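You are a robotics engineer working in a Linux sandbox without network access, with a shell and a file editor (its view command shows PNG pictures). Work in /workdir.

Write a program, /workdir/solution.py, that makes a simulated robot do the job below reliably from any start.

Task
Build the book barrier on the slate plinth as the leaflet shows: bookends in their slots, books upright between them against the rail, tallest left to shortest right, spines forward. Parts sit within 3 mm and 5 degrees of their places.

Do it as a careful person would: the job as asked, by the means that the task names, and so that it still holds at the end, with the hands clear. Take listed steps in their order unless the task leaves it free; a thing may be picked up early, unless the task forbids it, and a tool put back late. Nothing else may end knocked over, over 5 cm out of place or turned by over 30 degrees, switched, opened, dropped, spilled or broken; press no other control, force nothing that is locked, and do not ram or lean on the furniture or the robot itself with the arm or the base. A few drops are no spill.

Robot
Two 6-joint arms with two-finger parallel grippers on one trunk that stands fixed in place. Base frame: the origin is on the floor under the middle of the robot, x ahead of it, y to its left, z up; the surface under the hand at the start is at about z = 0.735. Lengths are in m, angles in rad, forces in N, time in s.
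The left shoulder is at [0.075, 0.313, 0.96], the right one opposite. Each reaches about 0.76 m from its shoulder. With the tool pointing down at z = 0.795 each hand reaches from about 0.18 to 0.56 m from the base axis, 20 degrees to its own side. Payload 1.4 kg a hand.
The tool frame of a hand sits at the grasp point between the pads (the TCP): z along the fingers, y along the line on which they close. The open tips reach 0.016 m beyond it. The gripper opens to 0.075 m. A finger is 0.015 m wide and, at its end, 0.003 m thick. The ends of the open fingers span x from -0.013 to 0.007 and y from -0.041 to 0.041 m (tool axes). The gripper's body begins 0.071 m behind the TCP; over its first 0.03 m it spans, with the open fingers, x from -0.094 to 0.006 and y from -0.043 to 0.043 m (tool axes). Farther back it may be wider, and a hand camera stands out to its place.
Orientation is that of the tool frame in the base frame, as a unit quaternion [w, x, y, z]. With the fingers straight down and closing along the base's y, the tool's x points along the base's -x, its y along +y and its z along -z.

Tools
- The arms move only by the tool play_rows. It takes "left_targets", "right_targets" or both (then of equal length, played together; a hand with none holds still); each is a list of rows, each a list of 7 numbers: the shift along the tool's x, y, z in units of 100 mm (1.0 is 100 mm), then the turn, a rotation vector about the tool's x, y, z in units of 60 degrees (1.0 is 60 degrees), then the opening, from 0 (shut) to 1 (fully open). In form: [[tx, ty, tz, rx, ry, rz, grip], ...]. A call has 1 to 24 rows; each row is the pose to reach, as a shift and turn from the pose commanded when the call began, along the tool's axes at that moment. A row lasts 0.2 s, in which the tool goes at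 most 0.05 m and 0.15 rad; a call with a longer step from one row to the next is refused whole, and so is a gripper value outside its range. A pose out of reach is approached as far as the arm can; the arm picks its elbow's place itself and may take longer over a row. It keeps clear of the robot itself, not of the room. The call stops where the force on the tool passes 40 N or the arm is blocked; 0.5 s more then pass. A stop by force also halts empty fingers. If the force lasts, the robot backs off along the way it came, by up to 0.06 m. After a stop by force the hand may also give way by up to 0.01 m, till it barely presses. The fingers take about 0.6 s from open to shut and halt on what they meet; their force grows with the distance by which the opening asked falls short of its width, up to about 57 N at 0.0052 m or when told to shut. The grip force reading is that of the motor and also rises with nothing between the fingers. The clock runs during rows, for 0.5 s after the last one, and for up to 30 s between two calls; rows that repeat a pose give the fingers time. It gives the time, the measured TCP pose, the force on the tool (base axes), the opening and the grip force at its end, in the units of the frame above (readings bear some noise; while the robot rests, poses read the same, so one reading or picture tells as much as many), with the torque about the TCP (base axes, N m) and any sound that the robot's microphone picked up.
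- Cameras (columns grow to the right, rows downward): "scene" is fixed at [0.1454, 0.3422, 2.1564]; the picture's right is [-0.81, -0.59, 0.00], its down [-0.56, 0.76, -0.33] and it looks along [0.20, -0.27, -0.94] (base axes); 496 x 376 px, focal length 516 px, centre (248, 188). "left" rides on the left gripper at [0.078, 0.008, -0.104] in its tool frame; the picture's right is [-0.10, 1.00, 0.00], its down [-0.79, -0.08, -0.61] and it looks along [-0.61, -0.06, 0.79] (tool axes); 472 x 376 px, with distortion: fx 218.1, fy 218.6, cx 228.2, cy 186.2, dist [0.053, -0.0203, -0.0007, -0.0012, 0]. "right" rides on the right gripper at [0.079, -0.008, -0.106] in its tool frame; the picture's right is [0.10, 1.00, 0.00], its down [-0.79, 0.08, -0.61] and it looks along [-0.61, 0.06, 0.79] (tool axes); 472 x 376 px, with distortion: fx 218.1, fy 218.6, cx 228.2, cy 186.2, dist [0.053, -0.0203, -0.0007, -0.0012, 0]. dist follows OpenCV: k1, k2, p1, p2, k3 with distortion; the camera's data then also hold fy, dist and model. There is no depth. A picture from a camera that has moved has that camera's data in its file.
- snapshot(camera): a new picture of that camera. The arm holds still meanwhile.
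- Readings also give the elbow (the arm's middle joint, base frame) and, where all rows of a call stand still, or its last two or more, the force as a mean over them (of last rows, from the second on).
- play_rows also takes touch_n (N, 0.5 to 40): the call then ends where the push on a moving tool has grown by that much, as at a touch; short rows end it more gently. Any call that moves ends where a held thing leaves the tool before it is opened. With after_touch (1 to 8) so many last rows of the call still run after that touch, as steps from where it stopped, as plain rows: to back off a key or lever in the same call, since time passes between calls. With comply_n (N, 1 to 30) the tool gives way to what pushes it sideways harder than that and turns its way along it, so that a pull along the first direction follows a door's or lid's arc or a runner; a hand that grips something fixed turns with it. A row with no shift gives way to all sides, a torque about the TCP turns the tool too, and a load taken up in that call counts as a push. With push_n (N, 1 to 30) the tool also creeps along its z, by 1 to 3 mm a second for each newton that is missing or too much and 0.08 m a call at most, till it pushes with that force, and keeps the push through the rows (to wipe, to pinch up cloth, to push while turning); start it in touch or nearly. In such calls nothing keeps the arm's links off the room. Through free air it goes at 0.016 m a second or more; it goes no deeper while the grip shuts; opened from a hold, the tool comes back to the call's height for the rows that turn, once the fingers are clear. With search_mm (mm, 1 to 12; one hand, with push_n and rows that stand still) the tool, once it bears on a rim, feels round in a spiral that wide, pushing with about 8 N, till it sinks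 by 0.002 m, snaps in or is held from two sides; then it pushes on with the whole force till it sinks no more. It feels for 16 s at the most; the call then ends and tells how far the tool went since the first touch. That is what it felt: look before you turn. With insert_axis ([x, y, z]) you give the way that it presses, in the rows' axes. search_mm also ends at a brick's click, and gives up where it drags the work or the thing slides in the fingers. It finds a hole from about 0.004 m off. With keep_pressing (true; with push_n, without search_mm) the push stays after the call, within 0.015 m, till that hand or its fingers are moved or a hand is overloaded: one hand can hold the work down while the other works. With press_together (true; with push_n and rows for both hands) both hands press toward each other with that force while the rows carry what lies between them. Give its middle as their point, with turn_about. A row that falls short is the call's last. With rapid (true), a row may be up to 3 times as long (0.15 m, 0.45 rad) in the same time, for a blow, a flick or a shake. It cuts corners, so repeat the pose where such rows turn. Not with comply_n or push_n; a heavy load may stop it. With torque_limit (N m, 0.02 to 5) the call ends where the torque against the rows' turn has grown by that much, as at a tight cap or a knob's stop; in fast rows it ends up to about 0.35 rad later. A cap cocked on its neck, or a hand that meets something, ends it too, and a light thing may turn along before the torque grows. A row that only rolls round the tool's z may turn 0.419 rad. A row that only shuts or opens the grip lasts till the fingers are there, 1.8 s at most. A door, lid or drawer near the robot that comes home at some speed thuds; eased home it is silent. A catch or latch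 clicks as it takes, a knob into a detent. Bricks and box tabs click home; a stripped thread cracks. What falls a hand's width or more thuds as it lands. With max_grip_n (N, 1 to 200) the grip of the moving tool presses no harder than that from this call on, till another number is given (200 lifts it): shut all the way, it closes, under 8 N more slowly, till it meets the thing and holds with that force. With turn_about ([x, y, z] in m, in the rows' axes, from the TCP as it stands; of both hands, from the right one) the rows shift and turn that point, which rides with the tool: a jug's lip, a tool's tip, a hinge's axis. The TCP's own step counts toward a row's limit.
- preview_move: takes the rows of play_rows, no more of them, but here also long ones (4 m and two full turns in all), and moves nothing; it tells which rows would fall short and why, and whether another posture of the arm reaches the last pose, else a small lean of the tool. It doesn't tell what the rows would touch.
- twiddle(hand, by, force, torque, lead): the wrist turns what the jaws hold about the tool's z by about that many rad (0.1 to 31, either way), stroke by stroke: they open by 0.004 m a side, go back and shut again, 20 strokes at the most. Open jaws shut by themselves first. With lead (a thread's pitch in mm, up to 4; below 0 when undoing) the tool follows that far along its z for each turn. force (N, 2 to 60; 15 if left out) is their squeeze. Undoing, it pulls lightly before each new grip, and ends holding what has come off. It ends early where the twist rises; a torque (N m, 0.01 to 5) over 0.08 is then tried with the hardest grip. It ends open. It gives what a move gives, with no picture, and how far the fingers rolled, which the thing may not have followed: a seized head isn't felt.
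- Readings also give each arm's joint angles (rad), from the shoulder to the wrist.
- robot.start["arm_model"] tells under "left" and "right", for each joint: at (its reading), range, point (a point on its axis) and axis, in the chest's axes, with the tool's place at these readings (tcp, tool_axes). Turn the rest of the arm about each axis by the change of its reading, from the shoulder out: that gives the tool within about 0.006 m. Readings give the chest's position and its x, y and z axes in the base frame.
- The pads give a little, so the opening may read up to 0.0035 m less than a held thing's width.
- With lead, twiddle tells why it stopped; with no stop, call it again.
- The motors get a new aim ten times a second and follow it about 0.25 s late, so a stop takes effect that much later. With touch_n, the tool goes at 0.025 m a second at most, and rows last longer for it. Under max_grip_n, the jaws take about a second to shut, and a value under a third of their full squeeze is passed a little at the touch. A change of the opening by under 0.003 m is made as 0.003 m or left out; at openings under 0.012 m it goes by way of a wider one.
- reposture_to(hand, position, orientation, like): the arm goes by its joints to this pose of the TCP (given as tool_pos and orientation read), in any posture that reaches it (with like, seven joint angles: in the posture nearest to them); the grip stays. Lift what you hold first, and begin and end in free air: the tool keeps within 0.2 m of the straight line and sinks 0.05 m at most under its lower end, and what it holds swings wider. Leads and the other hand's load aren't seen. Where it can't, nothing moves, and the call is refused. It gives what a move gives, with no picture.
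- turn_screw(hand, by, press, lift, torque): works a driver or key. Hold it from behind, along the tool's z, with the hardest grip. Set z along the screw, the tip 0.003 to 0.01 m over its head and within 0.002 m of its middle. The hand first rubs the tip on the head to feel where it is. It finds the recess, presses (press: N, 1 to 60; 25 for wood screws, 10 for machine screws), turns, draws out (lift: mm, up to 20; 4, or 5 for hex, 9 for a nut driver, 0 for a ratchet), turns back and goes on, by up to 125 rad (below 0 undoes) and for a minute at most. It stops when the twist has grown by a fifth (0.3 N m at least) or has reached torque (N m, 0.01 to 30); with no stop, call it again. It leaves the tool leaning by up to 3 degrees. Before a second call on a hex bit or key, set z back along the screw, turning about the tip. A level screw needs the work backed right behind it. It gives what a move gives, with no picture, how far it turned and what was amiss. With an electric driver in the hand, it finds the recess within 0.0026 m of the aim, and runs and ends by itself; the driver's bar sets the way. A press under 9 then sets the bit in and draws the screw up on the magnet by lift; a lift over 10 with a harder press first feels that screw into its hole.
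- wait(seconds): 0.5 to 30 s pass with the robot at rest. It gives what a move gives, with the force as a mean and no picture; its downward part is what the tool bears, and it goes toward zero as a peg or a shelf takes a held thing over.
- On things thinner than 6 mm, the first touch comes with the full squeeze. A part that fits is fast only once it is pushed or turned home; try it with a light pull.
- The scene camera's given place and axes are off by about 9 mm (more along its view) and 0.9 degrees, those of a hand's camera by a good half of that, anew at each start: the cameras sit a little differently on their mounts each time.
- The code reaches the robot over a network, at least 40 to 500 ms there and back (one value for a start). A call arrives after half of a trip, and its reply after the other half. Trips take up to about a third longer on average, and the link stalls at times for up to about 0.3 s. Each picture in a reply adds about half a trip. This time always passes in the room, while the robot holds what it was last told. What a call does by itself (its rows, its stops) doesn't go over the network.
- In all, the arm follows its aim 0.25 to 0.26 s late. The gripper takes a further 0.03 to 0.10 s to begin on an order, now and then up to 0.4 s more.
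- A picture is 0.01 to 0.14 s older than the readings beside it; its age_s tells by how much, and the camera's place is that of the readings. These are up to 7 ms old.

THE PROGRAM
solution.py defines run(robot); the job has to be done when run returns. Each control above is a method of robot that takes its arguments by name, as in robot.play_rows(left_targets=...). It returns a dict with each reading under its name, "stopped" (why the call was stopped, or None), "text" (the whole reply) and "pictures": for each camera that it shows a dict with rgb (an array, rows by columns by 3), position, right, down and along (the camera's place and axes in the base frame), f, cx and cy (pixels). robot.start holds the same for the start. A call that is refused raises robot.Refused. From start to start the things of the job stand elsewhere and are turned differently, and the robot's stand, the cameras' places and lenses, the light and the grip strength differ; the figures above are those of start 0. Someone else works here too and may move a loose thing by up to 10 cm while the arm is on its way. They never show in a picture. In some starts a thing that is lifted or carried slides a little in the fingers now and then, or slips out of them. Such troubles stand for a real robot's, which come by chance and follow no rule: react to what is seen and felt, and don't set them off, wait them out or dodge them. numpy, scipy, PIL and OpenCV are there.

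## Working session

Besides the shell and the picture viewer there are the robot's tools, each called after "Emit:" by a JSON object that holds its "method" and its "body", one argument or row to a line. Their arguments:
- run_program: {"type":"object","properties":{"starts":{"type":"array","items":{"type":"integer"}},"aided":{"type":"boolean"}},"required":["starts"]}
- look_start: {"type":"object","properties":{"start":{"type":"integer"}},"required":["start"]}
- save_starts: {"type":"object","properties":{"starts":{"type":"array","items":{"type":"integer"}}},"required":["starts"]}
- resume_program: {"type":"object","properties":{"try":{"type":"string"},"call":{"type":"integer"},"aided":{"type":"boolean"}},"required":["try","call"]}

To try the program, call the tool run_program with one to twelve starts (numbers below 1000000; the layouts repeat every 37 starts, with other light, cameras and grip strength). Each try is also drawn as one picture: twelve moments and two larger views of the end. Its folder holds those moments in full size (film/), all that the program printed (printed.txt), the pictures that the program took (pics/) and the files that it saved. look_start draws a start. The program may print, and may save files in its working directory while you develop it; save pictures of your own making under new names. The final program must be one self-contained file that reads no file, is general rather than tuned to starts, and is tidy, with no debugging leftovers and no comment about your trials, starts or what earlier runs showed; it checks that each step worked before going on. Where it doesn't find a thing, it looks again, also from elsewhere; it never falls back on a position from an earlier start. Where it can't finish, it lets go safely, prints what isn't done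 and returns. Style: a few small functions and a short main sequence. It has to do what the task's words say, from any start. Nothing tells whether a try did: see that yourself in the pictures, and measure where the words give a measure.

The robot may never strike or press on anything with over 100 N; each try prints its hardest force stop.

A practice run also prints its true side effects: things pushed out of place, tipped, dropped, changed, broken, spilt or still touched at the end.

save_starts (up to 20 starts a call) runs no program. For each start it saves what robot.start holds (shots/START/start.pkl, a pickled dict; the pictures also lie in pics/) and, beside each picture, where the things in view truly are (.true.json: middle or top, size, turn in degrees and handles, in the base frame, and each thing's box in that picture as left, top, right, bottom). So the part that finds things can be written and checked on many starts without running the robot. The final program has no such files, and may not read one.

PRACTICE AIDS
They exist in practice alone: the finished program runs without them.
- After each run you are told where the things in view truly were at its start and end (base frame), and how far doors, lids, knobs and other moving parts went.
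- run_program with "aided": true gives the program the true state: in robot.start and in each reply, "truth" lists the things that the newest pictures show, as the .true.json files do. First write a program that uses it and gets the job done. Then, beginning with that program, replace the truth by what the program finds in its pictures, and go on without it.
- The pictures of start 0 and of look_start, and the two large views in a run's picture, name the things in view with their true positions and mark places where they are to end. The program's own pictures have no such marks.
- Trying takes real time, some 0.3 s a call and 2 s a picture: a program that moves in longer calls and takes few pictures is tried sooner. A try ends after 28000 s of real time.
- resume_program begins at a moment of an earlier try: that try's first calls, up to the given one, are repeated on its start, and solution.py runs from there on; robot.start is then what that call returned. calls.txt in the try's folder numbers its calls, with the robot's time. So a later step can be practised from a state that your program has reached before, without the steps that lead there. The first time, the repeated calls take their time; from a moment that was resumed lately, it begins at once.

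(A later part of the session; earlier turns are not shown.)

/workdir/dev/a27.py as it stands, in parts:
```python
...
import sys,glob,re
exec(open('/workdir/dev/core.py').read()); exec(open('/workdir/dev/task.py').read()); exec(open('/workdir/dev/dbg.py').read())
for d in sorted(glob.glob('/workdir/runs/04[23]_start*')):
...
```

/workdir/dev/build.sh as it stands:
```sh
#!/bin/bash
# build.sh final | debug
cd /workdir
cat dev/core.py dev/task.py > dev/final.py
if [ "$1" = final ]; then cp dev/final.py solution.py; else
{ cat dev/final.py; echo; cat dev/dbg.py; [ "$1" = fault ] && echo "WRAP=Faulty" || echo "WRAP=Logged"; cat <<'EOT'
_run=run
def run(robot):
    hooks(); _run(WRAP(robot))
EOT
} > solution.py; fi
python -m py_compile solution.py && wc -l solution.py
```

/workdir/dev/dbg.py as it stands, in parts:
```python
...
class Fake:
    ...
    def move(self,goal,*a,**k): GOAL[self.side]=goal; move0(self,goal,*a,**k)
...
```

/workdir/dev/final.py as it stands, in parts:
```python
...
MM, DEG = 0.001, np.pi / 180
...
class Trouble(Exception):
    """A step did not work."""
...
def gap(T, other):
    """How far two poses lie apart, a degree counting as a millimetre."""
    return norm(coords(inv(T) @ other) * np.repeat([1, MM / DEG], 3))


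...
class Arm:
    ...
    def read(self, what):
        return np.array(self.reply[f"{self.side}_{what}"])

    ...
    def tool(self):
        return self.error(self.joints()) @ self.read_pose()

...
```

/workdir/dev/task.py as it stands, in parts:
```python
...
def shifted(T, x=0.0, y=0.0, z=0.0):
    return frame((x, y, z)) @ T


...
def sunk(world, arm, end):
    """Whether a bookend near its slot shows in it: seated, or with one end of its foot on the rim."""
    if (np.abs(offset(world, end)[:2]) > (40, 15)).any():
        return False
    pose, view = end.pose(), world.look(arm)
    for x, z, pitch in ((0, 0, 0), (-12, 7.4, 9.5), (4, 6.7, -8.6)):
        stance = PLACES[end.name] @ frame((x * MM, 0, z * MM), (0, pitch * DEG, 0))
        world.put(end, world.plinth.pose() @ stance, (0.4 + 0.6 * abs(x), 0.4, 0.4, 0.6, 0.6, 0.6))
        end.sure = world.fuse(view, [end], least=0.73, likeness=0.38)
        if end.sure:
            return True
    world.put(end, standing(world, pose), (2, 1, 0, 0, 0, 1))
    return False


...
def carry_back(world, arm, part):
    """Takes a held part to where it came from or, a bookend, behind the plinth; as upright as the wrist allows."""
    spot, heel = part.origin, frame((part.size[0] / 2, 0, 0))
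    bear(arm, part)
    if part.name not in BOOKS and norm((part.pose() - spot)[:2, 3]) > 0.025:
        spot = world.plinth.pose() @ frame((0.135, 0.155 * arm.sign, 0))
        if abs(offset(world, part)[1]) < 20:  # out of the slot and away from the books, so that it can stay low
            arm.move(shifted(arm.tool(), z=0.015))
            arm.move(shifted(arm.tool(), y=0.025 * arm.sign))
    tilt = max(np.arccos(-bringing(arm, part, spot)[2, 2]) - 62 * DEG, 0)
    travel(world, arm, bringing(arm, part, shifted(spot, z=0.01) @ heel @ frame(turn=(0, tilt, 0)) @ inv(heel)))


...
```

```bash
cd /workdir && python - <<'EOF'
p='dev/task.py'; s=open(p).read()
s=s.replace("(0.4 + 0.6 * abs(x), 0.4, 0.4, 0.6, 0.6, 0.6))","(0.4 + 0.6 * abs(x), 0.4, 2, 1, 1, 0.6))").replace("least=0.73, likeness=0.38","least=0.76, likeness=0.38")
old="""            arm.move(shifted(arm.tool(), z=0.015))
            arm.move(shifted(arm.tool(), y=0.025 * arm.sign))
"""
new="""            for step in ((0, 0, 0.015), (0, 0.025 * arm.sign, 0)):
                goal = shifted(arm.tool(), *step)
                arm.move(goal)
                if gap(arm.tool(), goal) > 10 * MM:
                    raise Trouble(f"the {part.name} is caught in its slot")
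"""
assert old in s
s=s.replace(old,new)
open(p,'w').write(s)
EOF
grep -h -A4 ">> put_back .* bookend" runs/04[23]_start*/notes.txt runs/03[5-9]*/notes.txt | grep -A3 put_back | grep "^#" | cut -c1-120 | grep -E "g 0.01[78]" | head -30
```

```text
#94 l at [453.6 186.5 939.4] err [2.4 0.2 8.9] [ 0.4 -1.1  0.1] F [1.  0.1 2.6] g 0.0177
#95 l at [453.8 187.  939.5] err [0.2 0.5 0. ] [-0.1 -0.   0.1] F [ 0.2  0.7 -1. ] g 0.0177
#59 l at [441.5 133.9 937.6] err [ 1.1  0.1 -4.3] [ 0.  -0.1  0.3] F [-0.2  0.4 -6.6] g 0.0178
#60 l at [444.7 155.6 940.7] err [ 3.2 -3.3  3.1] [-0.7 -0.6 -0. ] F [ 1.2 -1.4 -5. ] g 0.0178
#61 l at [445.9 153.9 986.6] err [ 1.3 -1.7 -2.9] [-0.3 -0.2 -0.2] F [ 0.   0.5 -6.3] g 0.0178
#167 l at [468.3 178.1 960.2] err [ 4.2  0.2 -1.2] [ 0.2 -0.9  0.4] F [ 0.1 -0.1 -4.7] g 0.0174
#168 l at [472.4 202.4 961.3] err [ 4.1 -0.6  1.1] [ 0.4 -1.   0.3] F [ 1.5  0.1 -5.1] g 0.0174
#169 l at [474.3 201.6 972.8] err [ 1.9 -0.8 -2.6] [ 0.2 -0.5  0.2] F [ 2.2 -0.6 -4.9] g 0.0174
#169 l at [437.6 179.  981.8] err [ 2.7 -1.5  0. ] [-0.1 -0.5  0.1] F [ 0.2  0.  -6.2] g 0.0174
#170 l at [447.3 181.8 984.9] err [-0.  -0.4  3.2] [-0.2 -0.7 -0.2] F [-1.8 -0.2 -5.1] g 0.0174
#171 l at [448.9 181.4 940.8] err [ 1.5 -0.7  4.6] [-0.2 -0.8  0.1] F [-0.1 -0.8 -4.8] g 0.0174
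#125 l at [443.5 186.1 928.2] err [2.  1.4 8.7] [-0.1 -0.6  0.1] F [-1.6 -1.2  7.2] g 0.0174
#126 l at [443.8 185.8 928.8] err [ 0.3 -0.3  0.6] [ 0.1 -0.1 -0.2] F [-0.6 -0.6  0.1] g 0.0174
#53 l at [444.7 205.2 947. ] err [ 2.7 -1.3 -0.6] [-0.4 -0.8 -0.1] F [ 0.  0. -5.] g 0.0175
#54 l at [447.3 228.5 950. ] err [ 2.7 -1.7  3. ] [-0.2 -0.4  0.3] F [ 1.5  0.1 -4.8] g 0.0175
#55 l at [448.8 228.2 995.7] err [ 1.5 -0.3 -0.6] [-0.3 -0.2 -0.1] F [-0.6  0.4 -6.3] g 0.0175
#53 l at [436.5 200.4 933.6] err [ -2.4  -0.4 -12.4] [ 0.1  1.3 -0.1] F [ 0.1 -0.3 -7.9] g 0.0174
#54 l at [436.7 210.5 932.6] err [  0.2 -14.9  -1. ] [-2.5  0.3 -0.4] F [ 0.5 -4.  -4.4] g 0.0174
#55 l at [404.9 211.5 947.9] err [-31.8   1.  -46.8] [ 0.5 10.9  1.7] F [  0.2  -3.  -19.6] g 0.0178
#37 l at [668.4 282.9 952.6] err [-3.3 -0.9 -4.8] [ 0.   0.9 -0.1] F [-3.9  0.3 -6.2] g 0.0174
#38 l at [655.1 282.7 950.5] err [-1.2 -1.  -7. ] [-0.1  1.2 -0.3] F [ 1.7  0.4 -4.7] g 0.0174
#39 l at [639.3 283.3 949.9] err [-1.4 -0.1 -7.3] [-0.1  1.  -0.2] F [ 1.8  0.6 -4.6] g 0.0174
#203 l at [452.1 135.7 974.4] err [ 0.9  0.2 -2.4] [-0.1 -0.   0.2] F [-0.1 -0.7 -5.9] g 0.0175
#204 l at [445.4 136.7 940.5] err [1.1 0.1 6.1] [-0.3 -0.8 -0. ] F [ 0.  -0.1 -4.2] g 0.0175
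#205 l at [444.4 136.8 934.8] err [-1.   0.   4.3] [ 0.4  0.3 -0.7] F [0.2 0.2 3.9] g 0.0175
#37 l at [658.3 355.3 951.7] err [ 0.3 -1.  -2.3] [0.1 0.  0. ] F [ 0.9 -0.3 -5.1] g 0.0177
#38 l at [655.3 354.8 908.6] err [-2.1 -1.2 -1.2] [-0.2  0.3  0. ] F [ 0.2  1.4 -5.2] g 0.0177
#39 l at [650.4 354.5 901.5] err [-5.  -0.3  2.9] [-0.   0.8  0. ] F [-3.7  0.1  0. ] g 0.0177
#594 r at [ 435.1  -76.3 1087.3] err [-2.  -1.9 -0.4] [-0.2  0.1  0.1] F [-0.8 -1.  -5.3] g 0.0178
#595 r at [ 453.5  -80.4 1086.6] err [-3.2 -0.  -1.1] [-0.2  0.5  0.2] F [ 0.9  1.4 -2.6] g 0.0178
```

```bash
cd /workdir && dev/build.sh final && cp solution.py dev/solution_044.py && awk 'length>120' solution.py | wc -l && cat dev/a6.py && ls runs/043_start101
```

```text
1175 solution.py
0
# true final errors from aided logs
for f in ('core','dbg','task'): exec(open(f'/workdir/dev/{f}.py').read())
import sys
E={k:[] for k in PLACES}; runs=[]
for pat in sys.argv[1:]:
  for d in sorted(glob.glob(f'/workdir/runs/{pat}_start*')):
    last={}
    for name,kw,r in load(d):
        if r is not None: last.update(truth_poses(r))
    o=layout(int(d.split('start')[1]))['plinth']; row=[]
    for k in PLACES:
        if k not in last: continue
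        e=(np.array(last[k]['centre'][:2])-o-PLACES[k][:2,3])*1000+((0,0) if 'end' in k else (1.5,0))
        if np.abs(e).max()<15: E[k].append(e); row.append(f'{e[1]:5.1f}'+('*' if abs(e[0])>1.6 else ' '))
        else: row.append('   -  ')
    print(f'{d.split("/")[-1]:13}',*row)
for k,v in E.items(): v=np.array(v); print(k,len(v),'y mean %.2f sd %.2f min %.1f max %.1f'%(v[:,1].mean(),v[:,1].std(),v[:,1].min(),v[:,1].max()))
calls.txt
ck_left.pkl
film
film.png
log.pkl
notes.txt
pics
printed.txt
solution.py
v004.jpg
v006.jpg
v008.jpg
v010.jpg
v013.jpg
v015.jpg
v017.jpg
v019.jpg
v021.jpg
v023.jpg
v026.jpg
v029.jpg
v033.jpg
v035.jpg
v037.jpg
v039.jpg
v041.jpg
v043.jpg
v045.jpg
v047.jpg
v052.jpg
v062.jpg
v064.jpg
```

Emit:
{"method": "run_program", "body": {
  "starts": [200,201,202,203,204,205,206,207,208,209,210,211]
}}

```text
start 200: the program ran to its end; ended at 950 s after 645 calls; force stops 0; side effects: none; picture: runs/044_start200/film.png
truly, at the start (base frame, m): granite bookend middle [0.6, 0.334, 0.826], turned -90.0 degrees; granite bookend middle [0.6, -0.206, 0.826], turned -90.0 degrees; black pocket book middle [0.437, -0.199, 0.837], turned -90.0 degrees; white pocket book middle [0.437, 0.388, 0.833], turned -90.0 degrees; green pocket book middle [0.437, -0.321, 0.829], turned -90.0 degrees; yellow pocket book middle [0.437, 0.266, 0.825], turned -90.0 degrees; blue pocket book middle [0.425, 0.449, 0.821], turned -90.0 degrees; pink pocket book middle [0.425, -0.26, 0.817], turned -90.0 degrees; brown pocket book middle [0.425, 0.327, 0.813], turned -90.0 degrees; orange pocket book middle [0.425, -0.138, 0.809], turned -90.0 degrees
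truly, at the end (base frame, m): granite bookend middle [0.425, 0.183, 0.837], turned -90.0 degrees; granite bookend middle [0.425, -0.055, 0.837], turned -90.0 degrees; black pocket book middle [0.428, 0.158, 0.861], turned -90.0 degrees; white pocket book middle [0.428, 0.129, 0.857], turned -90.0 degrees; green pocket book middle [0.428, 0.101, 0.853], turned -90.0 degrees; yellow pocket book middle [0.428, 0.074, 0.849], turned -90.0 degrees; blue pocket book middle [0.428, 0.047, 0.845], turned -90.0 degrees; pink pocket book middle [0.428, 0.022, 0.841], turned -90.0 degrees; brown pocket book middle [0.428, -0.005, 0.837], turned -90.0 degrees; orange pocket book middle [0.428, -0.033, 0.833], turned -90.0 degrees; slate plinth middle [0.43, 0.064, 0.77], turned -90.0 degrees
truly, parts that move: brown shipping box left bottom flap turns from 90 (shut) to 0 (open) degrees: 0 at the start, 0 to 0 on the way, 0 at the end; brown shipping box front bottom flap turns from 90 (shut) to 0 (open) degrees: 0 at the start, 0 to 0 on the way, 0 at the end
Starting over with the green: stopped in row 10 (right hand): the held thing left the tool; the commanded pose is now the measured one.
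Starting over with the green: stopped in row 9 (right hand): the held thing left the tool; the commanded pose is now the measured one.
Starting over with the pink: stopped in row 11 (right hand): the held thing left the tool; the commanded pose is now the measured one.
Starting over with the right bookend: stopped in row 4 (right hand): the held thing left the tool; the commanded pose is now the measured one.
Starting over with the right bookend: the right bookend is not where it was.
The barrier stands; all parts are in place.

start 201: the program ran to its end; ended at 1085 s after 789 calls; force stops 0; side effects: none; picture: runs/044_start201/film.png
truly, at the start (base frame, m): granite bookend middle [0.65, 0.284, 0.826], turned -90.0 degrees; granite bookend middle [0.65, -0.256, 0.826], turned -90.0 degrees; black pocket book middle [0.487, -0.249, 0.837], turned -90.0 degrees; white pocket book middle [0.487, 0.338, 0.833], turned -90.0 degrees; green pocket book middle [0.487, -0.371, 0.829], turned -90.0 degrees; yellow pocket book middle [0.487, 0.216, 0.825], turned -90.0 degrees; blue pocket book middle [0.475, 0.399, 0.821], turned -90.0 degrees; pink pocket book middle [0.475, -0.31, 0.817], turned -90.0 degrees; brown pocket book middle [0.475, 0.277, 0.813], turned -90.0 degrees; orange pocket book middle [0.475, -0.188, 0.809], turned -90.0 degrees
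truly, at the end (base frame, m): granite bookend middle [0.475, 0.134, 0.837], turned -90.0 degrees; granite bookend middle [0.475, -0.106, 0.837], turned -90.0 degrees; black pocket book middle [0.478, 0.108, 0.861], turned -90.0 degrees; white pocket book middle [0.478, 0.079, 0.857], turned -90.0 degrees; green pocket book middle [0.478, 0.051, 0.853], turned -90.0 degrees; yellow pocket book middle [0.478, 0.025, 0.849], turned -90.0 degrees; blue pocket book middle [0.478, -0.002, 0.845], turned -90.0 degrees; pink pocket book middle [0.478, -0.028, 0.841], turned -90.0 degrees; brown pocket book middle [0.478, -0.054, 0.837], turned -90.0 degrees; orange pocket book middle [0.478, -0.083, 0.833], turned -90.0 degrees
truly, parts that move: brown shipping box left bottom flap turns from 90 (shut) to 0 (open) degrees: 0 at the start, 0 to 0 on the way, 0 at the end; brown shipping box front bottom flap turns from 90 (shut) to 0 (open) degrees: 0 at the start, 0 to 0 on the way, 0 at the end; brown shipping box back bottom flap turns from 90 (shut) to 0 (open) degrees: 0 at the start, 0 to 0 on the way, 0 at the end
Starting over with the green: the green book is not at the rail.
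The barrier stands; all parts are in place.

start 202: the program ran to its end; ended at 760 s after 510 calls; force stops 0; side effects: none; picture: runs/044_start202/film.png
truly, at the start (base frame, m): granite bookend middle [0.6, 0.334, 0.826], turned -90.0 degrees; granite bookend middle [0.6, -0.206, 0.826], turned -90.0 degrees; black pocket book middle [0.437, -0.199, 0.837], turned -90.0 degrees; white pocket book middle [0.437, 0.388, 0.833], turned -90.0 degrees; green pocket book middle [0.437, -0.321, 0.829], turned -90.0 degrees; yellow pocket book middle [0.437, 0.266, 0.825], turned -90.0 degrees; blue pocket book middle [0.425, 0.449, 0.821], turned -90.0 degrees; pink pocket book middle [0.425, -0.26, 0.817], turned -90.0 degrees; brown pocket book middle [0.425, 0.327, 0.813], turned -90.0 degrees; orange pocket book middle [0.425, -0.138, 0.809], turned -90.0 degrees
truly, at the end (base frame, m): granite bookend middle [0.425, 0.183, 0.837], turned -90.0 degrees; granite bookend middle [0.425, -0.055, 0.837], turned -91.0 degrees; black pocket book middle [0.428, 0.157, 0.861], turned -90.0 degrees; white pocket book middle [0.428, 0.129, 0.857], turned -90.0 degrees; green pocket book middle [0.428, 0.101, 0.853], turned -90.0 degrees; yellow pocket book middle [0.428, 0.074, 0.849], turned -90.0 degrees; blue pocket book middle [0.428, 0.046, 0.845], turned -90.0 degrees; pink pocket book middle [0.428, 0.02, 0.841], turned -90.0 degrees; brown pocket book middle [0.428, -0.005, 0.837], turned -90.0 degrees; orange pocket book middle [0.428, -0.033, 0.833], turned -90.0 degrees; slate plinth middle [0.43, 0.064, 0.77], turned -90.0 degrees
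truly, parts that move: brown shipping box left bottom flap turns from 90 (shut) to 0 (open) degrees: 0 at the start, 0 to 0 on the way, 0 at the end; brown shipping box front bottom flap turns from 90 (shut) to 0 (open) degrees: 0 at the start, 0 to 0 on the way, 0 at the end
Starting over with the white: stopped in row 10 (left hand): the held thing left the tool; the commanded pose is now the measured one.
Starting over with the brown: stopped in row 9 (left hand): the held thing left the tool; the commanded pose is now the measured one.
The barrier stands; all parts are in place.

start 203: the program ran to its end; ended at 712 s after 492 calls; force stops 0; side effects: none; picture: runs/044_start203/film.png
truly, at the start (base frame, m): granite bookend middle [0.6, 0.334, 0.826], turned -90.0 degrees; granite bookend middle [0.6, -0.206, 0.826], turned -90.0 degrees; black pocket book middle [0.437, -0.199, 0.837], turned -90.0 degrees; white pocket book middle [0.437, 0.388, 0.833], turned -90.0 degrees; green pocket book middle [0.437, -0.321, 0.829], turned -90.0 degrees; yellow pocket book middle [0.437, 0.266, 0.825], turned -90.0 degrees; blue pocket book middle [0.425, 0.449, 0.821], turned -90.0 degrees; pink pocket book middle [0.425, -0.26, 0.817], turned -90.0 degrees; brown pocket book middle [0.425, 0.327, 0.813], turned -90.0 degrees; orange pocket book middle [0.425, -0.138, 0.809], turned -90.0 degrees; label feeder middle [0.458, 0.41, 0.646], turned 0.0 degrees
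truly, at the end (base frame, m): granite bookend middle [0.425, 0.184, 0.837], turned -90.0 degrees; granite bookend middle [0.425, -0.055, 0.837], turned -90.0 degrees; black pocket book middle [0.428, 0.159, 0.861], turned -90.0 degrees; white pocket book middle [0.428, 0.129, 0.857], turned -90.0 degrees; green pocket book middle [0.428, 0.102, 0.853], turned -90.0 degrees; yellow pocket book middle [0.428, 0.074, 0.849], turned -90.0 degrees; blue pocket book middle [0.428, 0.046, 0.845], turned -90.0 degrees; pink pocket book middle [0.428, 0.02, 0.841], turned -90.0 degrees; brown pocket book middle [0.428, -0.006, 0.837], turned -90.0 degrees; orange pocket book middle [0.428, -0.033, 0.833], turned -90.0 degrees; label feeder middle [0.458, 0.41, 0.646], turned 0.0 degrees; slate plinth middle [0.43, 0.064, 0.77], turned -90.0 degrees; old mobile phone middle [0.376, 0.209, 0.619], turned 0.0 degrees
truly, parts that move: brown shipping box left bottom flap turns from 90 (shut) to 0 (open) degrees: 0 at the start, 0 to 0 on the way, 0 at the end; brown shipping box front bottom flap turns from 90 (shut) to 0 (open) degrees: 0 at the start, 0 to 0 on the way, 0 at the end
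Starting over with the left bookend: the left bookend is not where it was.
The barrier stands; all parts are in place.

start 204: the program ran to its end; ended at 875 s after 681 calls; force stops 0; side effects: none; picture: runs/044_start204/film.png
truly, at the start (base frame, m): granite bookend middle [0.65, 0.284, 0.826], turned -90.0 degrees; granite bookend middle [0.65, -0.256, 0.826], turned -90.0 degrees; black pocket book middle [0.487, -0.249, 0.837], turned -90.0 degrees; white pocket book middle [0.487, 0.338, 0.833], turned -90.0 degrees; green pocket book middle [0.487, -0.371, 0.829], turned -90.0 degrees; yellow pocket book middle [0.487, 0.216, 0.825], turned -90.0 degrees; blue pocket book middle [0.475, 0.399, 0.821], turned -90.0 degrees; pink pocket book middle [0.475, -0.31, 0.817], turned -90.0 degrees; brown pocket book middle [0.475, 0.277, 0.813], turned -90.0 degrees; orange pocket book middle [0.475, -0.188, 0.809], turned -90.0 degrees; brown shipping box back bottom flap middle [0.411, -0.291, 0.612], turned to 0.0 degrees (shut 90.0, open 0.0); label feeder middle [0.508, 0.36, 0.646], turned 0.0 degrees
truly, at the end (base frame, m): granite bookend middle [0.475, 0.133, 0.837], turned -90.0 degrees; granite bookend middle [0.475, -0.106, 0.837], turned -90.0 degrees; black pocket book middle [0.478, 0.107, 0.861], turned -90.0 degrees; white pocket book middle [0.478, 0.078, 0.857], turned -90.0 degrees; green pocket book middle [0.478, 0.051, 0.853], turned -90.0 degrees; yellow pocket book middle [0.478, 0.025, 0.849], turned -90.0 degrees; blue pocket book middle [0.478, -0.002, 0.845], turned -90.0 degrees; pink pocket book middle [0.478, -0.028, 0.841], turned -90.0 degrees; brown pocket book middle [0.478, -0.054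, 0.837], turned -90.0 degrees; orange pocket book middle [0.478, -0.083, 0.833], turned -90.0 degrees; label feeder middle [0.508, 0.36, 0.646], turned 0.0 degrees
truly, parts that move: brown shipping box back bottom flap turns from 90 (shut) to 0 (open) degrees: 0 at the start, 0 to 0 on the way, 0 at the end; brown shipping box left bottom flap turns from 90 (shut) to 0 (open) degrees: 0 at the start, 0 to 0 on the way, 0 at the end; brown shipping box front bottom flap turns from 90 (shut) to 0 (open) degrees: 0 at the start, 0 to 0 on the way, 0 at the end
The barrier stands; all parts are in place.

start 205: the program ran to its end; ended at 818 s after 595 calls; force stops 0; side effects: none; picture: runs/044_start205/film.png
truly, at the start (base frame, m): granite bookend middle [0.6, 0.334, 0.826], turned -90.0 degrees; granite bookend middle [0.6, -0.206, 0.826], turned -90.0 degrees; black pocket book middle [0.437, -0.199, 0.837], turned -90.0 degrees; white pocket book middle [0.437, 0.388, 0.833], turned -90.0 degrees; green pocket book middle [0.437, -0.321, 0.829], turned -90.0 degrees; yellow pocket book middle [0.437, 0.266, 0.825], turned -90.0 degrees; blue pocket book middle [0.425, 0.449, 0.821], turned -90.0 degrees; pink pocket book middle [0.425, -0.26, 0.817], turned -90.0 degrees; brown pocket book middle [0.425, 0.327, 0.813], turned -90.0 degrees; orange pocket book middle [0.425, -0.138, 0.809], turned -90.0 degrees; brown shipping box back bottom flap middle [0.361, -0.241, 0.612], turned to 0.0 degrees (shut 90.0, open 0.0)
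truly, at the end (base frame, m): granite bookend middle [0.426, 0.183, 0.837], turned -90.0 degrees; granite bookend middle [0.425, -0.055, 0.837], turned -90.0 degrees; black pocket book middle [0.428, 0.158, 0.861], turned -90.0 degrees; white pocket book middle [0.428, 0.129, 0.857], turned -90.0 degrees; green pocket book middle [0.428, 0.101, 0.853], turned -90.0 degrees; yellow pocket book middle [0.428, 0.074, 0.849], turned -90.0 degrees; blue pocket book middle [0.428, 0.046, 0.845], turned -90.0 degrees; pink pocket book middle [0.428, 0.02, 0.841], turned -90.0 degrees; brown pocket book middle [0.428, -0.007, 0.837], turned -90.0 degrees; orange pocket book middle [0.428, -0.033, 0.833], turned -90.0 degrees; slate plinth middle [0.43, 0.064, 0.77], turned -90.0 degrees; old mobile phone middle [0.376, 0.209, 0.619], turned 0.0 degrees
truly, parts that move: brown shipping box back bottom flap turns from 90 (shut) to 0 (open) degrees: 0 at the start, 0 to 0 on the way, 0 at the end; brown shipping box left bottom flap turns from 90 (shut) to 0 (open) degrees: 0 at the start, 0 to 0 on the way, 0 at the end; brown shipping box front bottom flap turns from 90 (shut) to 0 (open) degrees: 0 at the start, 0 to 0 on the way, 0 at the end
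The barrier stands; all parts are in place.

start 206: the program ran to its end; ended at 835 s after 527 calls; force stops 0; side effects: none; picture: runs/044_start206/film.png
truly, at the start (base frame, m): granite bookend middle [0.65, 0.284, 0.826], turned -90.0 degrees; granite bookend middle [0.65, -0.256, 0.826], turned -90.0 degrees; black pocket book middle [0.487, -0.249, 0.837], turned -90.0 degrees; white pocket book middle [0.487, 0.338, 0.833], turned -90.0 degrees; green pocket book middle [0.487, -0.371, 0.829], turned -90.0 degrees; yellow pocket book middle [0.487, 0.216, 0.825], turned -90.0 degrees; blue pocket book middle [0.475, 0.399, 0.821], turned -90.0 degrees; pink pocket book middle [0.475, -0.31, 0.817], turned -90.0 degrees; brown pocket book middle [0.475, 0.277, 0.813], turned -90.0 degrees; orange pocket book middle [0.475, -0.188, 0.809], turned -90.0 degrees; brown shipping box back bottom flap middle [0.411, -0.291, 0.612], turned to 0.0 degrees (shut 90.0, open 0.0)
truly, at the end (base frame, m): granite bookend middle [0.475, 0.133, 0.837], turned -90.0 degrees; granite bookend middle [0.475, -0.106, 0.837], turned -90.0 degrees; black pocket book middle [0.478, 0.108, 0.861], turned -90.0 degrees; white pocket book middle [0.478, 0.078, 0.857], turned -90.0 degrees; green pocket book middle [0.478, 0.05, 0.853], turned -90.0 degrees; yellow pocket book middle [0.478, 0.024, 0.849], turned -90.0 degrees; blue pocket book middle [0.478, -0.003, 0.845], turned -90.0 degrees; pink pocket book middle [0.478, -0.029, 0.841], turned -90.0 degrees; brown pocket book middle [0.478, -0.056, 0.837], turned -90.0 degrees; orange pocket book middle [0.478, -0.083, 0.833], turned -90.0 degrees; brown shipping box back bottom flap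 middle [0.411, -0.291, 0.612], turned to 0.0 degrees (shut 90.0, open 0.0)
truly, parts that move: brown shipping box back bottom flap turns from 90 (shut) to 0 (open) degrees: 0 at the start, 0 to 0 on the way, 0 at the end; brown shipping box left bottom flap turns from 90 (shut) to 0 (open) degrees: 0 at the start, 0 to 0 on the way, 0 at the end; brown shipping box front bottom flap turns from 90 (shut) to 0 (open) degrees: 0 at the start, 0 to 0 on the way, 0 at the end
The barrier stands; all parts are in place.

start 207: the program ran to its end; ended at 750 s after 553 calls; force stops 0; side effects: none; picture: runs/044_start207/film.png
truly, at the start (base frame, m): granite bookend middle [0.65, 0.334, 0.826], turned -90.0 degrees; granite bookend middle [0.65, -0.206, 0.826], turned -90.0 degrees; black pocket book middle [0.487, -0.199, 0.837], turned -90.0 degrees; white pocket book middle [0.487, 0.388, 0.833], turned -90.0 degrees; green pocket book middle [0.487, -0.321, 0.829], turned -90.0 degrees; yellow pocket book middle [0.487, 0.266, 0.825], turned -90.0 degrees; blue pocket book middle [0.475, 0.449, 0.821], turned -90.0 degrees; pink pocket book middle [0.475, -0.26, 0.817], turned -90.0 degrees; brown pocket book middle [0.475, 0.327, 0.813], turned -90.0 degrees; orange pocket book middle [0.475, -0.138, 0.809], turned -90.0 degrees; brown shipping box back bottom flap middle [0.411, -0.241, 0.612], turned to 0.0 degrees (shut 90.0, open 0.0)
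truly, at the end (base frame, m): granite bookend middle [0.475, 0.184, 0.837], turned -90.0 degrees; granite bookend middle [0.475, -0.055, 0.837], turned -90.0 degrees; black pocket book middle [0.478, 0.158, 0.861], turned -90.0 degrees; white pocket book middle [0.478, 0.128, 0.857], turned -90.0 degrees; green pocket book middle [0.478, 0.101, 0.853], turned -90.0 degrees; yellow pocket book middle [0.478, 0.075, 0.849], turned -90.0 degrees; blue pocket book middle [0.478, 0.047, 0.845], turned -90.0 degrees; pink pocket book middle [0.478, 0.02, 0.841], turned -90.0 degrees; brown pocket book middle [0.478, -0.006, 0.837], turned -90.0 degrees; orange pocket book middle [0.478, -0.032, 0.833], turned -90.0 degrees; slate plinth middle [0.48, 0.064, 0.77], turned -90.0 degrees
truly, parts that move: brown shipping box back bottom flap turns from 90 (shut) to 0 (open) degrees: 0 at the start, 0 to 0 on the way, 0 at the end; brown shipping box left bottom flap turns from 90 (shut) to 0 (open) degrees: 0 at the start, 0 to 0 on the way, 0 at the end; brown shipping box front bottom flap turns from 90 (shut) to 0 (open) degrees: 0 at the start, 0 to 0 on the way, 0 at the end
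Starting over with the left bookend: stopped in row 4 (left hand): the held thing left the tool; the commanded pose is now the measured one.
Starting over with the black: stopped in row 12 (right hand): the held thing left the tool; the commanded pose is now the measured one.
The barrier stands; all parts are in place.

start 208: the program ran to its end; ended at 689 s after 519 calls; force stops 0; side effects: none; picture: runs/044_start208/film.png
truly, at the start (base frame, m): granite bookend middle [0.6, 0.334, 0.826], turned -90.0 degrees; granite bookend middle [0.6, -0.206, 0.826], turned -90.0 degrees; black pocket book middle [0.437, -0.199, 0.837], turned -90.0 degrees; white pocket book middle [0.437, 0.388, 0.833], turned -90.0 degrees; green pocket book middle [0.437, -0.321, 0.829], turned -90.0 degrees; yellow pocket book middle [0.437, 0.266, 0.825], turned -90.0 degrees; blue pocket book middle [0.425, 0.449, 0.821], turned -90.0 degrees; pink pocket book middle [0.425, -0.26, 0.817], turned -90.0 degrees; brown pocket book middle [0.425, 0.327, 0.813], turned -90.0 degrees; orange pocket book middle [0.425, -0.138, 0.809], turned -90.0 degrees
truly, at the end (base frame, m): granite bookend middle [0.425, 0.184, 0.837], turned -90.0 degrees; granite bookend middle [0.425, -0.055, 0.837], turned -90.0 degrees; black pocket book middle [0.428, 0.157, 0.861], turned -90.0 degrees; white pocket book middle [0.428, 0.129, 0.857], turned -90.0 degrees; green pocket book middle [0.428, 0.101, 0.853], turned -90.0 degrees; yellow pocket book middle [0.428, 0.074, 0.849], turned -90.0 degrees; blue pocket book middle [0.428, 0.047, 0.845], turned -90.0 degrees; pink pocket book middle [0.428, 0.02, 0.841], turned -90.0 degrees; brown pocket book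 middle [0.428, -0.006, 0.837], turned -90.0 degrees; orange pocket book middle [0.428, -0.033, 0.833], turned -90.0 degrees; slate plinth middle [0.43, 0.064, 0.77], turned -90.0 degrees
truly, parts that move: brown shipping box left bottom flap turns from 90 (shut) to 0 (open) degrees: 0 at the start, 0 to 0 on the way, 0 at the end; brown shipping box front bottom flap turns from 90 (shut) to 0 (open) degrees: 0 at the start, 0 to 0 on the way, 0 at the end
The barrier stands; all parts are in place.

start 209: the program ran to its end; ended at 845 s after 647 calls; force stops 0; side effects: none; picture: runs/044_start209/film.png
truly, at the start (base frame, m): granite bookend middle [0.6, 0.334, 0.826], turned -90.0 degrees; granite bookend middle [0.6, -0.206, 0.826], turned -90.0 degrees; black pocket book middle [0.437, -0.199, 0.837], turned -90.0 degrees; white pocket book middle [0.437, 0.388, 0.833], turned -90.0 degrees; green pocket book middle [0.437, -0.321, 0.829], turned -90.0 degrees; yellow pocket book middle [0.437, 0.266, 0.825], turned -90.0 degrees; blue pocket book middle [0.425, 0.449, 0.821], turned -90.0 degrees; pink pocket book middle [0.425, -0.26, 0.817], turned -90.0 degrees; brown pocket book middle [0.425, 0.327, 0.813], turned -90.0 degrees; orange pocket book middle [0.425, -0.138, 0.809], turned -90.0 degrees
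truly, at the end (base frame, m): granite bookend middle [0.425, 0.184, 0.837], turned -90.0 degrees; granite bookend middle [0.425, -0.055, 0.837], turned -90.0 degrees; black pocket book middle [0.428, 0.159, 0.861], turned -90.0 degrees; white pocket book middle [0.428, 0.129, 0.857], turned -90.0 degrees; green pocket book middle [0.428, 0.1, 0.853], turned -90.0 degrees; yellow pocket book middle [0.428, 0.073, 0.849], turned -90.0 degrees; blue pocket book middle [0.428, 0.047, 0.845], turned -90.0 degrees; pink pocket book middle [0.428, 0.021, 0.841], turned -90.0 degrees; brown pocket book middle [0.428, -0.006, 0.837], turned -90.0 degrees; orange pocket book middle [0.428, -0.033, 0.833], turned -90.0 degrees; slate plinth middle [0.43, 0.064, 0.77], turned -90.0 degrees
truly, parts that move: brown shipping box left bottom flap turns from 90 (shut) to 0 (open) degrees: 0 at the start, 0 to 0 on the way, 0 at the end; brown shipping box front bottom flap turns from 90 (shut) to 0 (open) degrees: 0 at the start, 0 to 0 on the way, 0 at the end
Starting over with the left bookend: stopped in row 8 (left hand): the held thing left the tool; the commanded pose is now the measured one.
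Starting over with the blue: stopped in row 5 (left hand): the held thing left the tool; the commanded pose is now the measured one.
The barrier stands; all parts are in place.

start 210: the program ran to its end; ended at 898 s after 589 calls; force stops 0; side effects: none; picture: runs/044_start210/film.png
truly, at the start (base frame, m): granite bookend middle [0.6, 0.334, 0.826], turned -90.0 degrees; granite bookend middle [0.6, -0.206, 0.826], turned -90.0 degrees; black pocket book middle [0.437, -0.199, 0.837], turned -90.0 degrees; white pocket book middle [0.437, 0.388, 0.833], turned -90.0 degrees; green pocket book middle [0.437, -0.321, 0.829], turned -90.0 degrees; yellow pocket book middle [0.437, 0.266, 0.825], turned -90.0 degrees; blue pocket book middle [0.425, 0.449, 0.821], turned -90.0 degrees; pink pocket book middle [0.425, -0.26, 0.817], turned -90.0 degrees; brown pocket book middle [0.425, 0.327, 0.813], turned -90.0 degrees; orange pocket book middle [0.425, -0.138, 0.809], turned -90.0 degrees
truly, at the end (base frame, m): granite bookend middle [0.425, 0.183, 0.837], turned -90.0 degrees; granite bookend middle [0.425, -0.055, 0.837], turned -90.0 degrees; black pocket book middle [0.428, 0.157, 0.861], turned -90.0 degrees; white pocket book middle [0.428, 0.128, 0.857], turned -90.0 degrees; green pocket book middle [0.428, 0.101, 0.853], turned -90.0 degrees; yellow pocket book middle [0.428, 0.074, 0.849], turned -90.0 degrees; blue pocket book middle [0.428, 0.046, 0.845], turned -90.0 degrees; pink pocket book middle [0.428, 0.02, 0.841], turned -90.0 degrees; brown pocket book middle [0.428, -0.005, 0.837], turned -90.0 degrees; orange pocket book middle [0.428, -0.032, 0.833], turned -90.0 degrees; slate plinth middle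 [0.43, 0.064, 0.77], turned -90.0 degrees
truly, parts that move: brown shipping box left bottom flap turns from 90 (shut) to 0 (open) degrees: 0 at the start, 0 to 0 on the way, 0 at the end; brown shipping box front bottom flap turns from 90 (shut) to 0 (open) degrees: 0 at the start, 0 to 0 on the way, 0 at the end
The barrier stands; all parts are in place.

start 211: the program ran to its end; ended at 867 s after 481 calls; force stops 0; side effects: none; picture: runs/044_start211/film.png
truly, at the start (base frame, m): granite bookend middle [0.65, 0.284, 0.826], turned -90.0 degrees; granite bookend middle [0.65, -0.256, 0.826], turned -90.0 degrees; black pocket book middle [0.487, -0.249, 0.837], turned -90.0 degrees; white pocket book middle [0.487, 0.338, 0.833], turned -90.0 degrees; green pocket book middle [0.487, -0.371, 0.829], turned -90.0 degrees; yellow pocket book middle [0.487, 0.216, 0.825], turned -90.0 degrees; blue pocket book middle [0.475, 0.399, 0.821], turned -90.0 degrees; pink pocket book middle [0.475, -0.31, 0.817], turned -90.0 degrees; brown pocket book middle [0.475, 0.277, 0.813], turned -90.0 degrees; orange pocket book middle [0.475, -0.188, 0.809], turned -90.0 degrees; brown shipping box back bottom flap middle [0.411, -0.291, 0.612], turned to 0.0 degrees (shut 90.0, open 0.0)
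truly, at the end (base frame, m): granite bookend middle [0.475, 0.134, 0.837], turned -90.0 degrees; granite bookend middle [0.475, -0.105, 0.837], turned -90.0 degrees; black pocket book middle [0.478, 0.108, 0.861], turned -90.0 degrees; white pocket book middle [0.478, 0.078, 0.857], turned -90.0 degrees; green pocket book middle [0.478, 0.051, 0.853], turned -90.0 degrees; yellow pocket book middle [0.478, 0.024, 0.849], turned -90.0 degrees; blue pocket book middle [0.478, -0.004, 0.845], turned -90.0 degrees; pink pocket book middle [0.478, -0.03, 0.841], turned -90.0 degrees; brown pocket book middle [0.478, -0.055, 0.837], turned -90.0 degrees; orange pocket book middle [0.478, -0.083, 0.833], turned -90.0 degrees
truly, parts that move: brown shipping box back bottom flap turns from 90 (shut) to 0 (open) degrees: 0 at the start, 0 to 0 on the way, 0 at the end; brown shipping box left bottom flap turns from 90 (shut) to 0 (open) degrees: 0 at the start, 0 to 0 on the way, 0 at the end; brown shipping box front bottom flap turns from 90 (shut) to 0 (open) degrees: 0 at the start, 0 to 0 on the way, 0 at the end
The barrier stands; all parts are in place.
```

View /workdir/runs/044_start200/film.png

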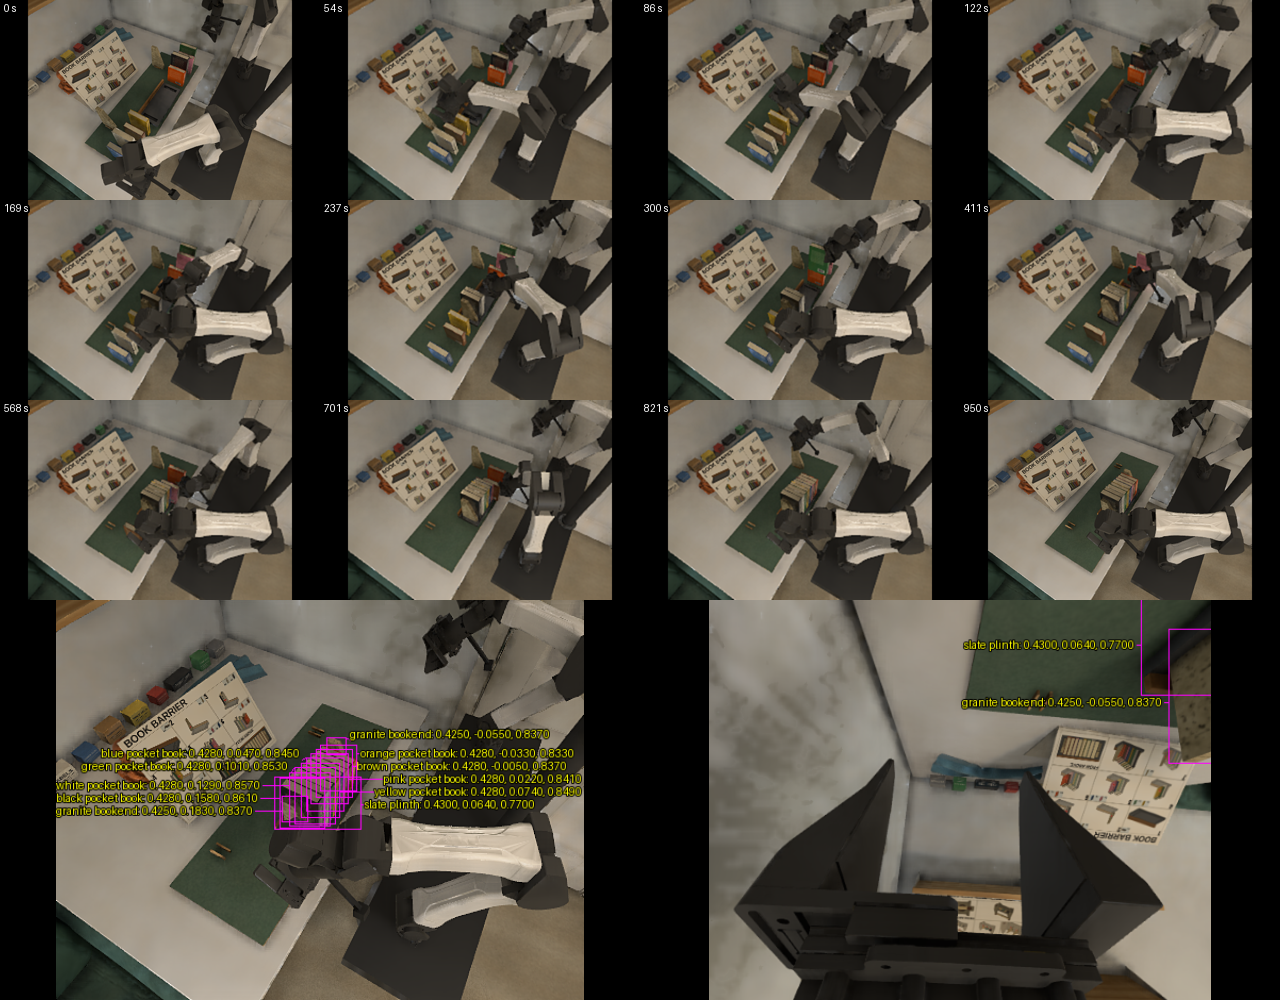

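```bash
cd /workdir && ls; ls runs | sed 's/_start.*//' | uniq -c | tr '\n' ' '; ls runs/044_start200/film runs/044_start200/pics | head -30; ls *.png *.jpg dev/*.png 2>/dev/null | head -50
```

```text
__pycache__
dev
pics
runs
shots
solution.py
start0
view
      1 002       1 004       1 005       1 006       1 007      12 008       1 009       1 010       1 011       1 012       1 013       1 014       1 015       1 016       1 017       1 018       1 019       1 020       1 021       2 022       2 023       6 024      12 025      12 026      12 027      12 028      12 029       1 030      12 031       1 032       1 033       1 034      12 035      12 036      12 037      10 038      12 039       1 040      12 041      12 042      12 043      12 044 runs/044_start200/film:
00_0s.png
01_54s.png
02_86s.png
03_122s.png
04_169s.png
05_237s.png
06_300s.png
07_411s.png
08_568s.png
09_701s.png
10_821s.png
11_950s.png

runs/044_start200/pics:
000_left.json
000_left.png
000_right.json
000_right.png
000_scene.json
000_scene.png
005_left.json
005_left.png
007_left.json
007_left.png
010_left.json
010_left.png
012_left.json
012_left.png
016_right.json
```

```bash
cd /workdir && ls view | head -40; ls view | wc -l; python - <<'EOF'
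import cv2,glob,numpy as np
f=sorted(glob.glob('/workdir/runs/044_start200/pics/*_left.png'))
g=sorted(glob.glob('/workdir/runs/044_start200/pics/*_right.png'))
print(f[:5],f[-1],g[-1])
ims=[cv2.resize(cv2.imread(p)[::-1,::-1],None,fx=1.6,fy=1.6,interpolation=cv2.INTER_CUBIC) for p in (f[1],f[2],f[-1],g[-1])]
cv2.imwrite('/workdir/view/final_check.png',np.vstack([np.hstack(ims[:2]),np.hstack(ims[2:])]))
EOF
```

```text
a.jpg
a.png
m1.png
m2.png
m3.png
5
['/workdir/runs/044_start200/pics/000_left.png', '/workdir/runs/044_start200/pics/005_left.png', '/workdir/runs/044_start200/pics/007_left.png', '/workdir/runs/044_start200/pics/010_left.png', '/workdir/runs/044_start200/pics/012_left.png'] /workdir/runs/044_start200/pics/696_left.png /workdir/runs/044_start200/pics/699_right.png
```

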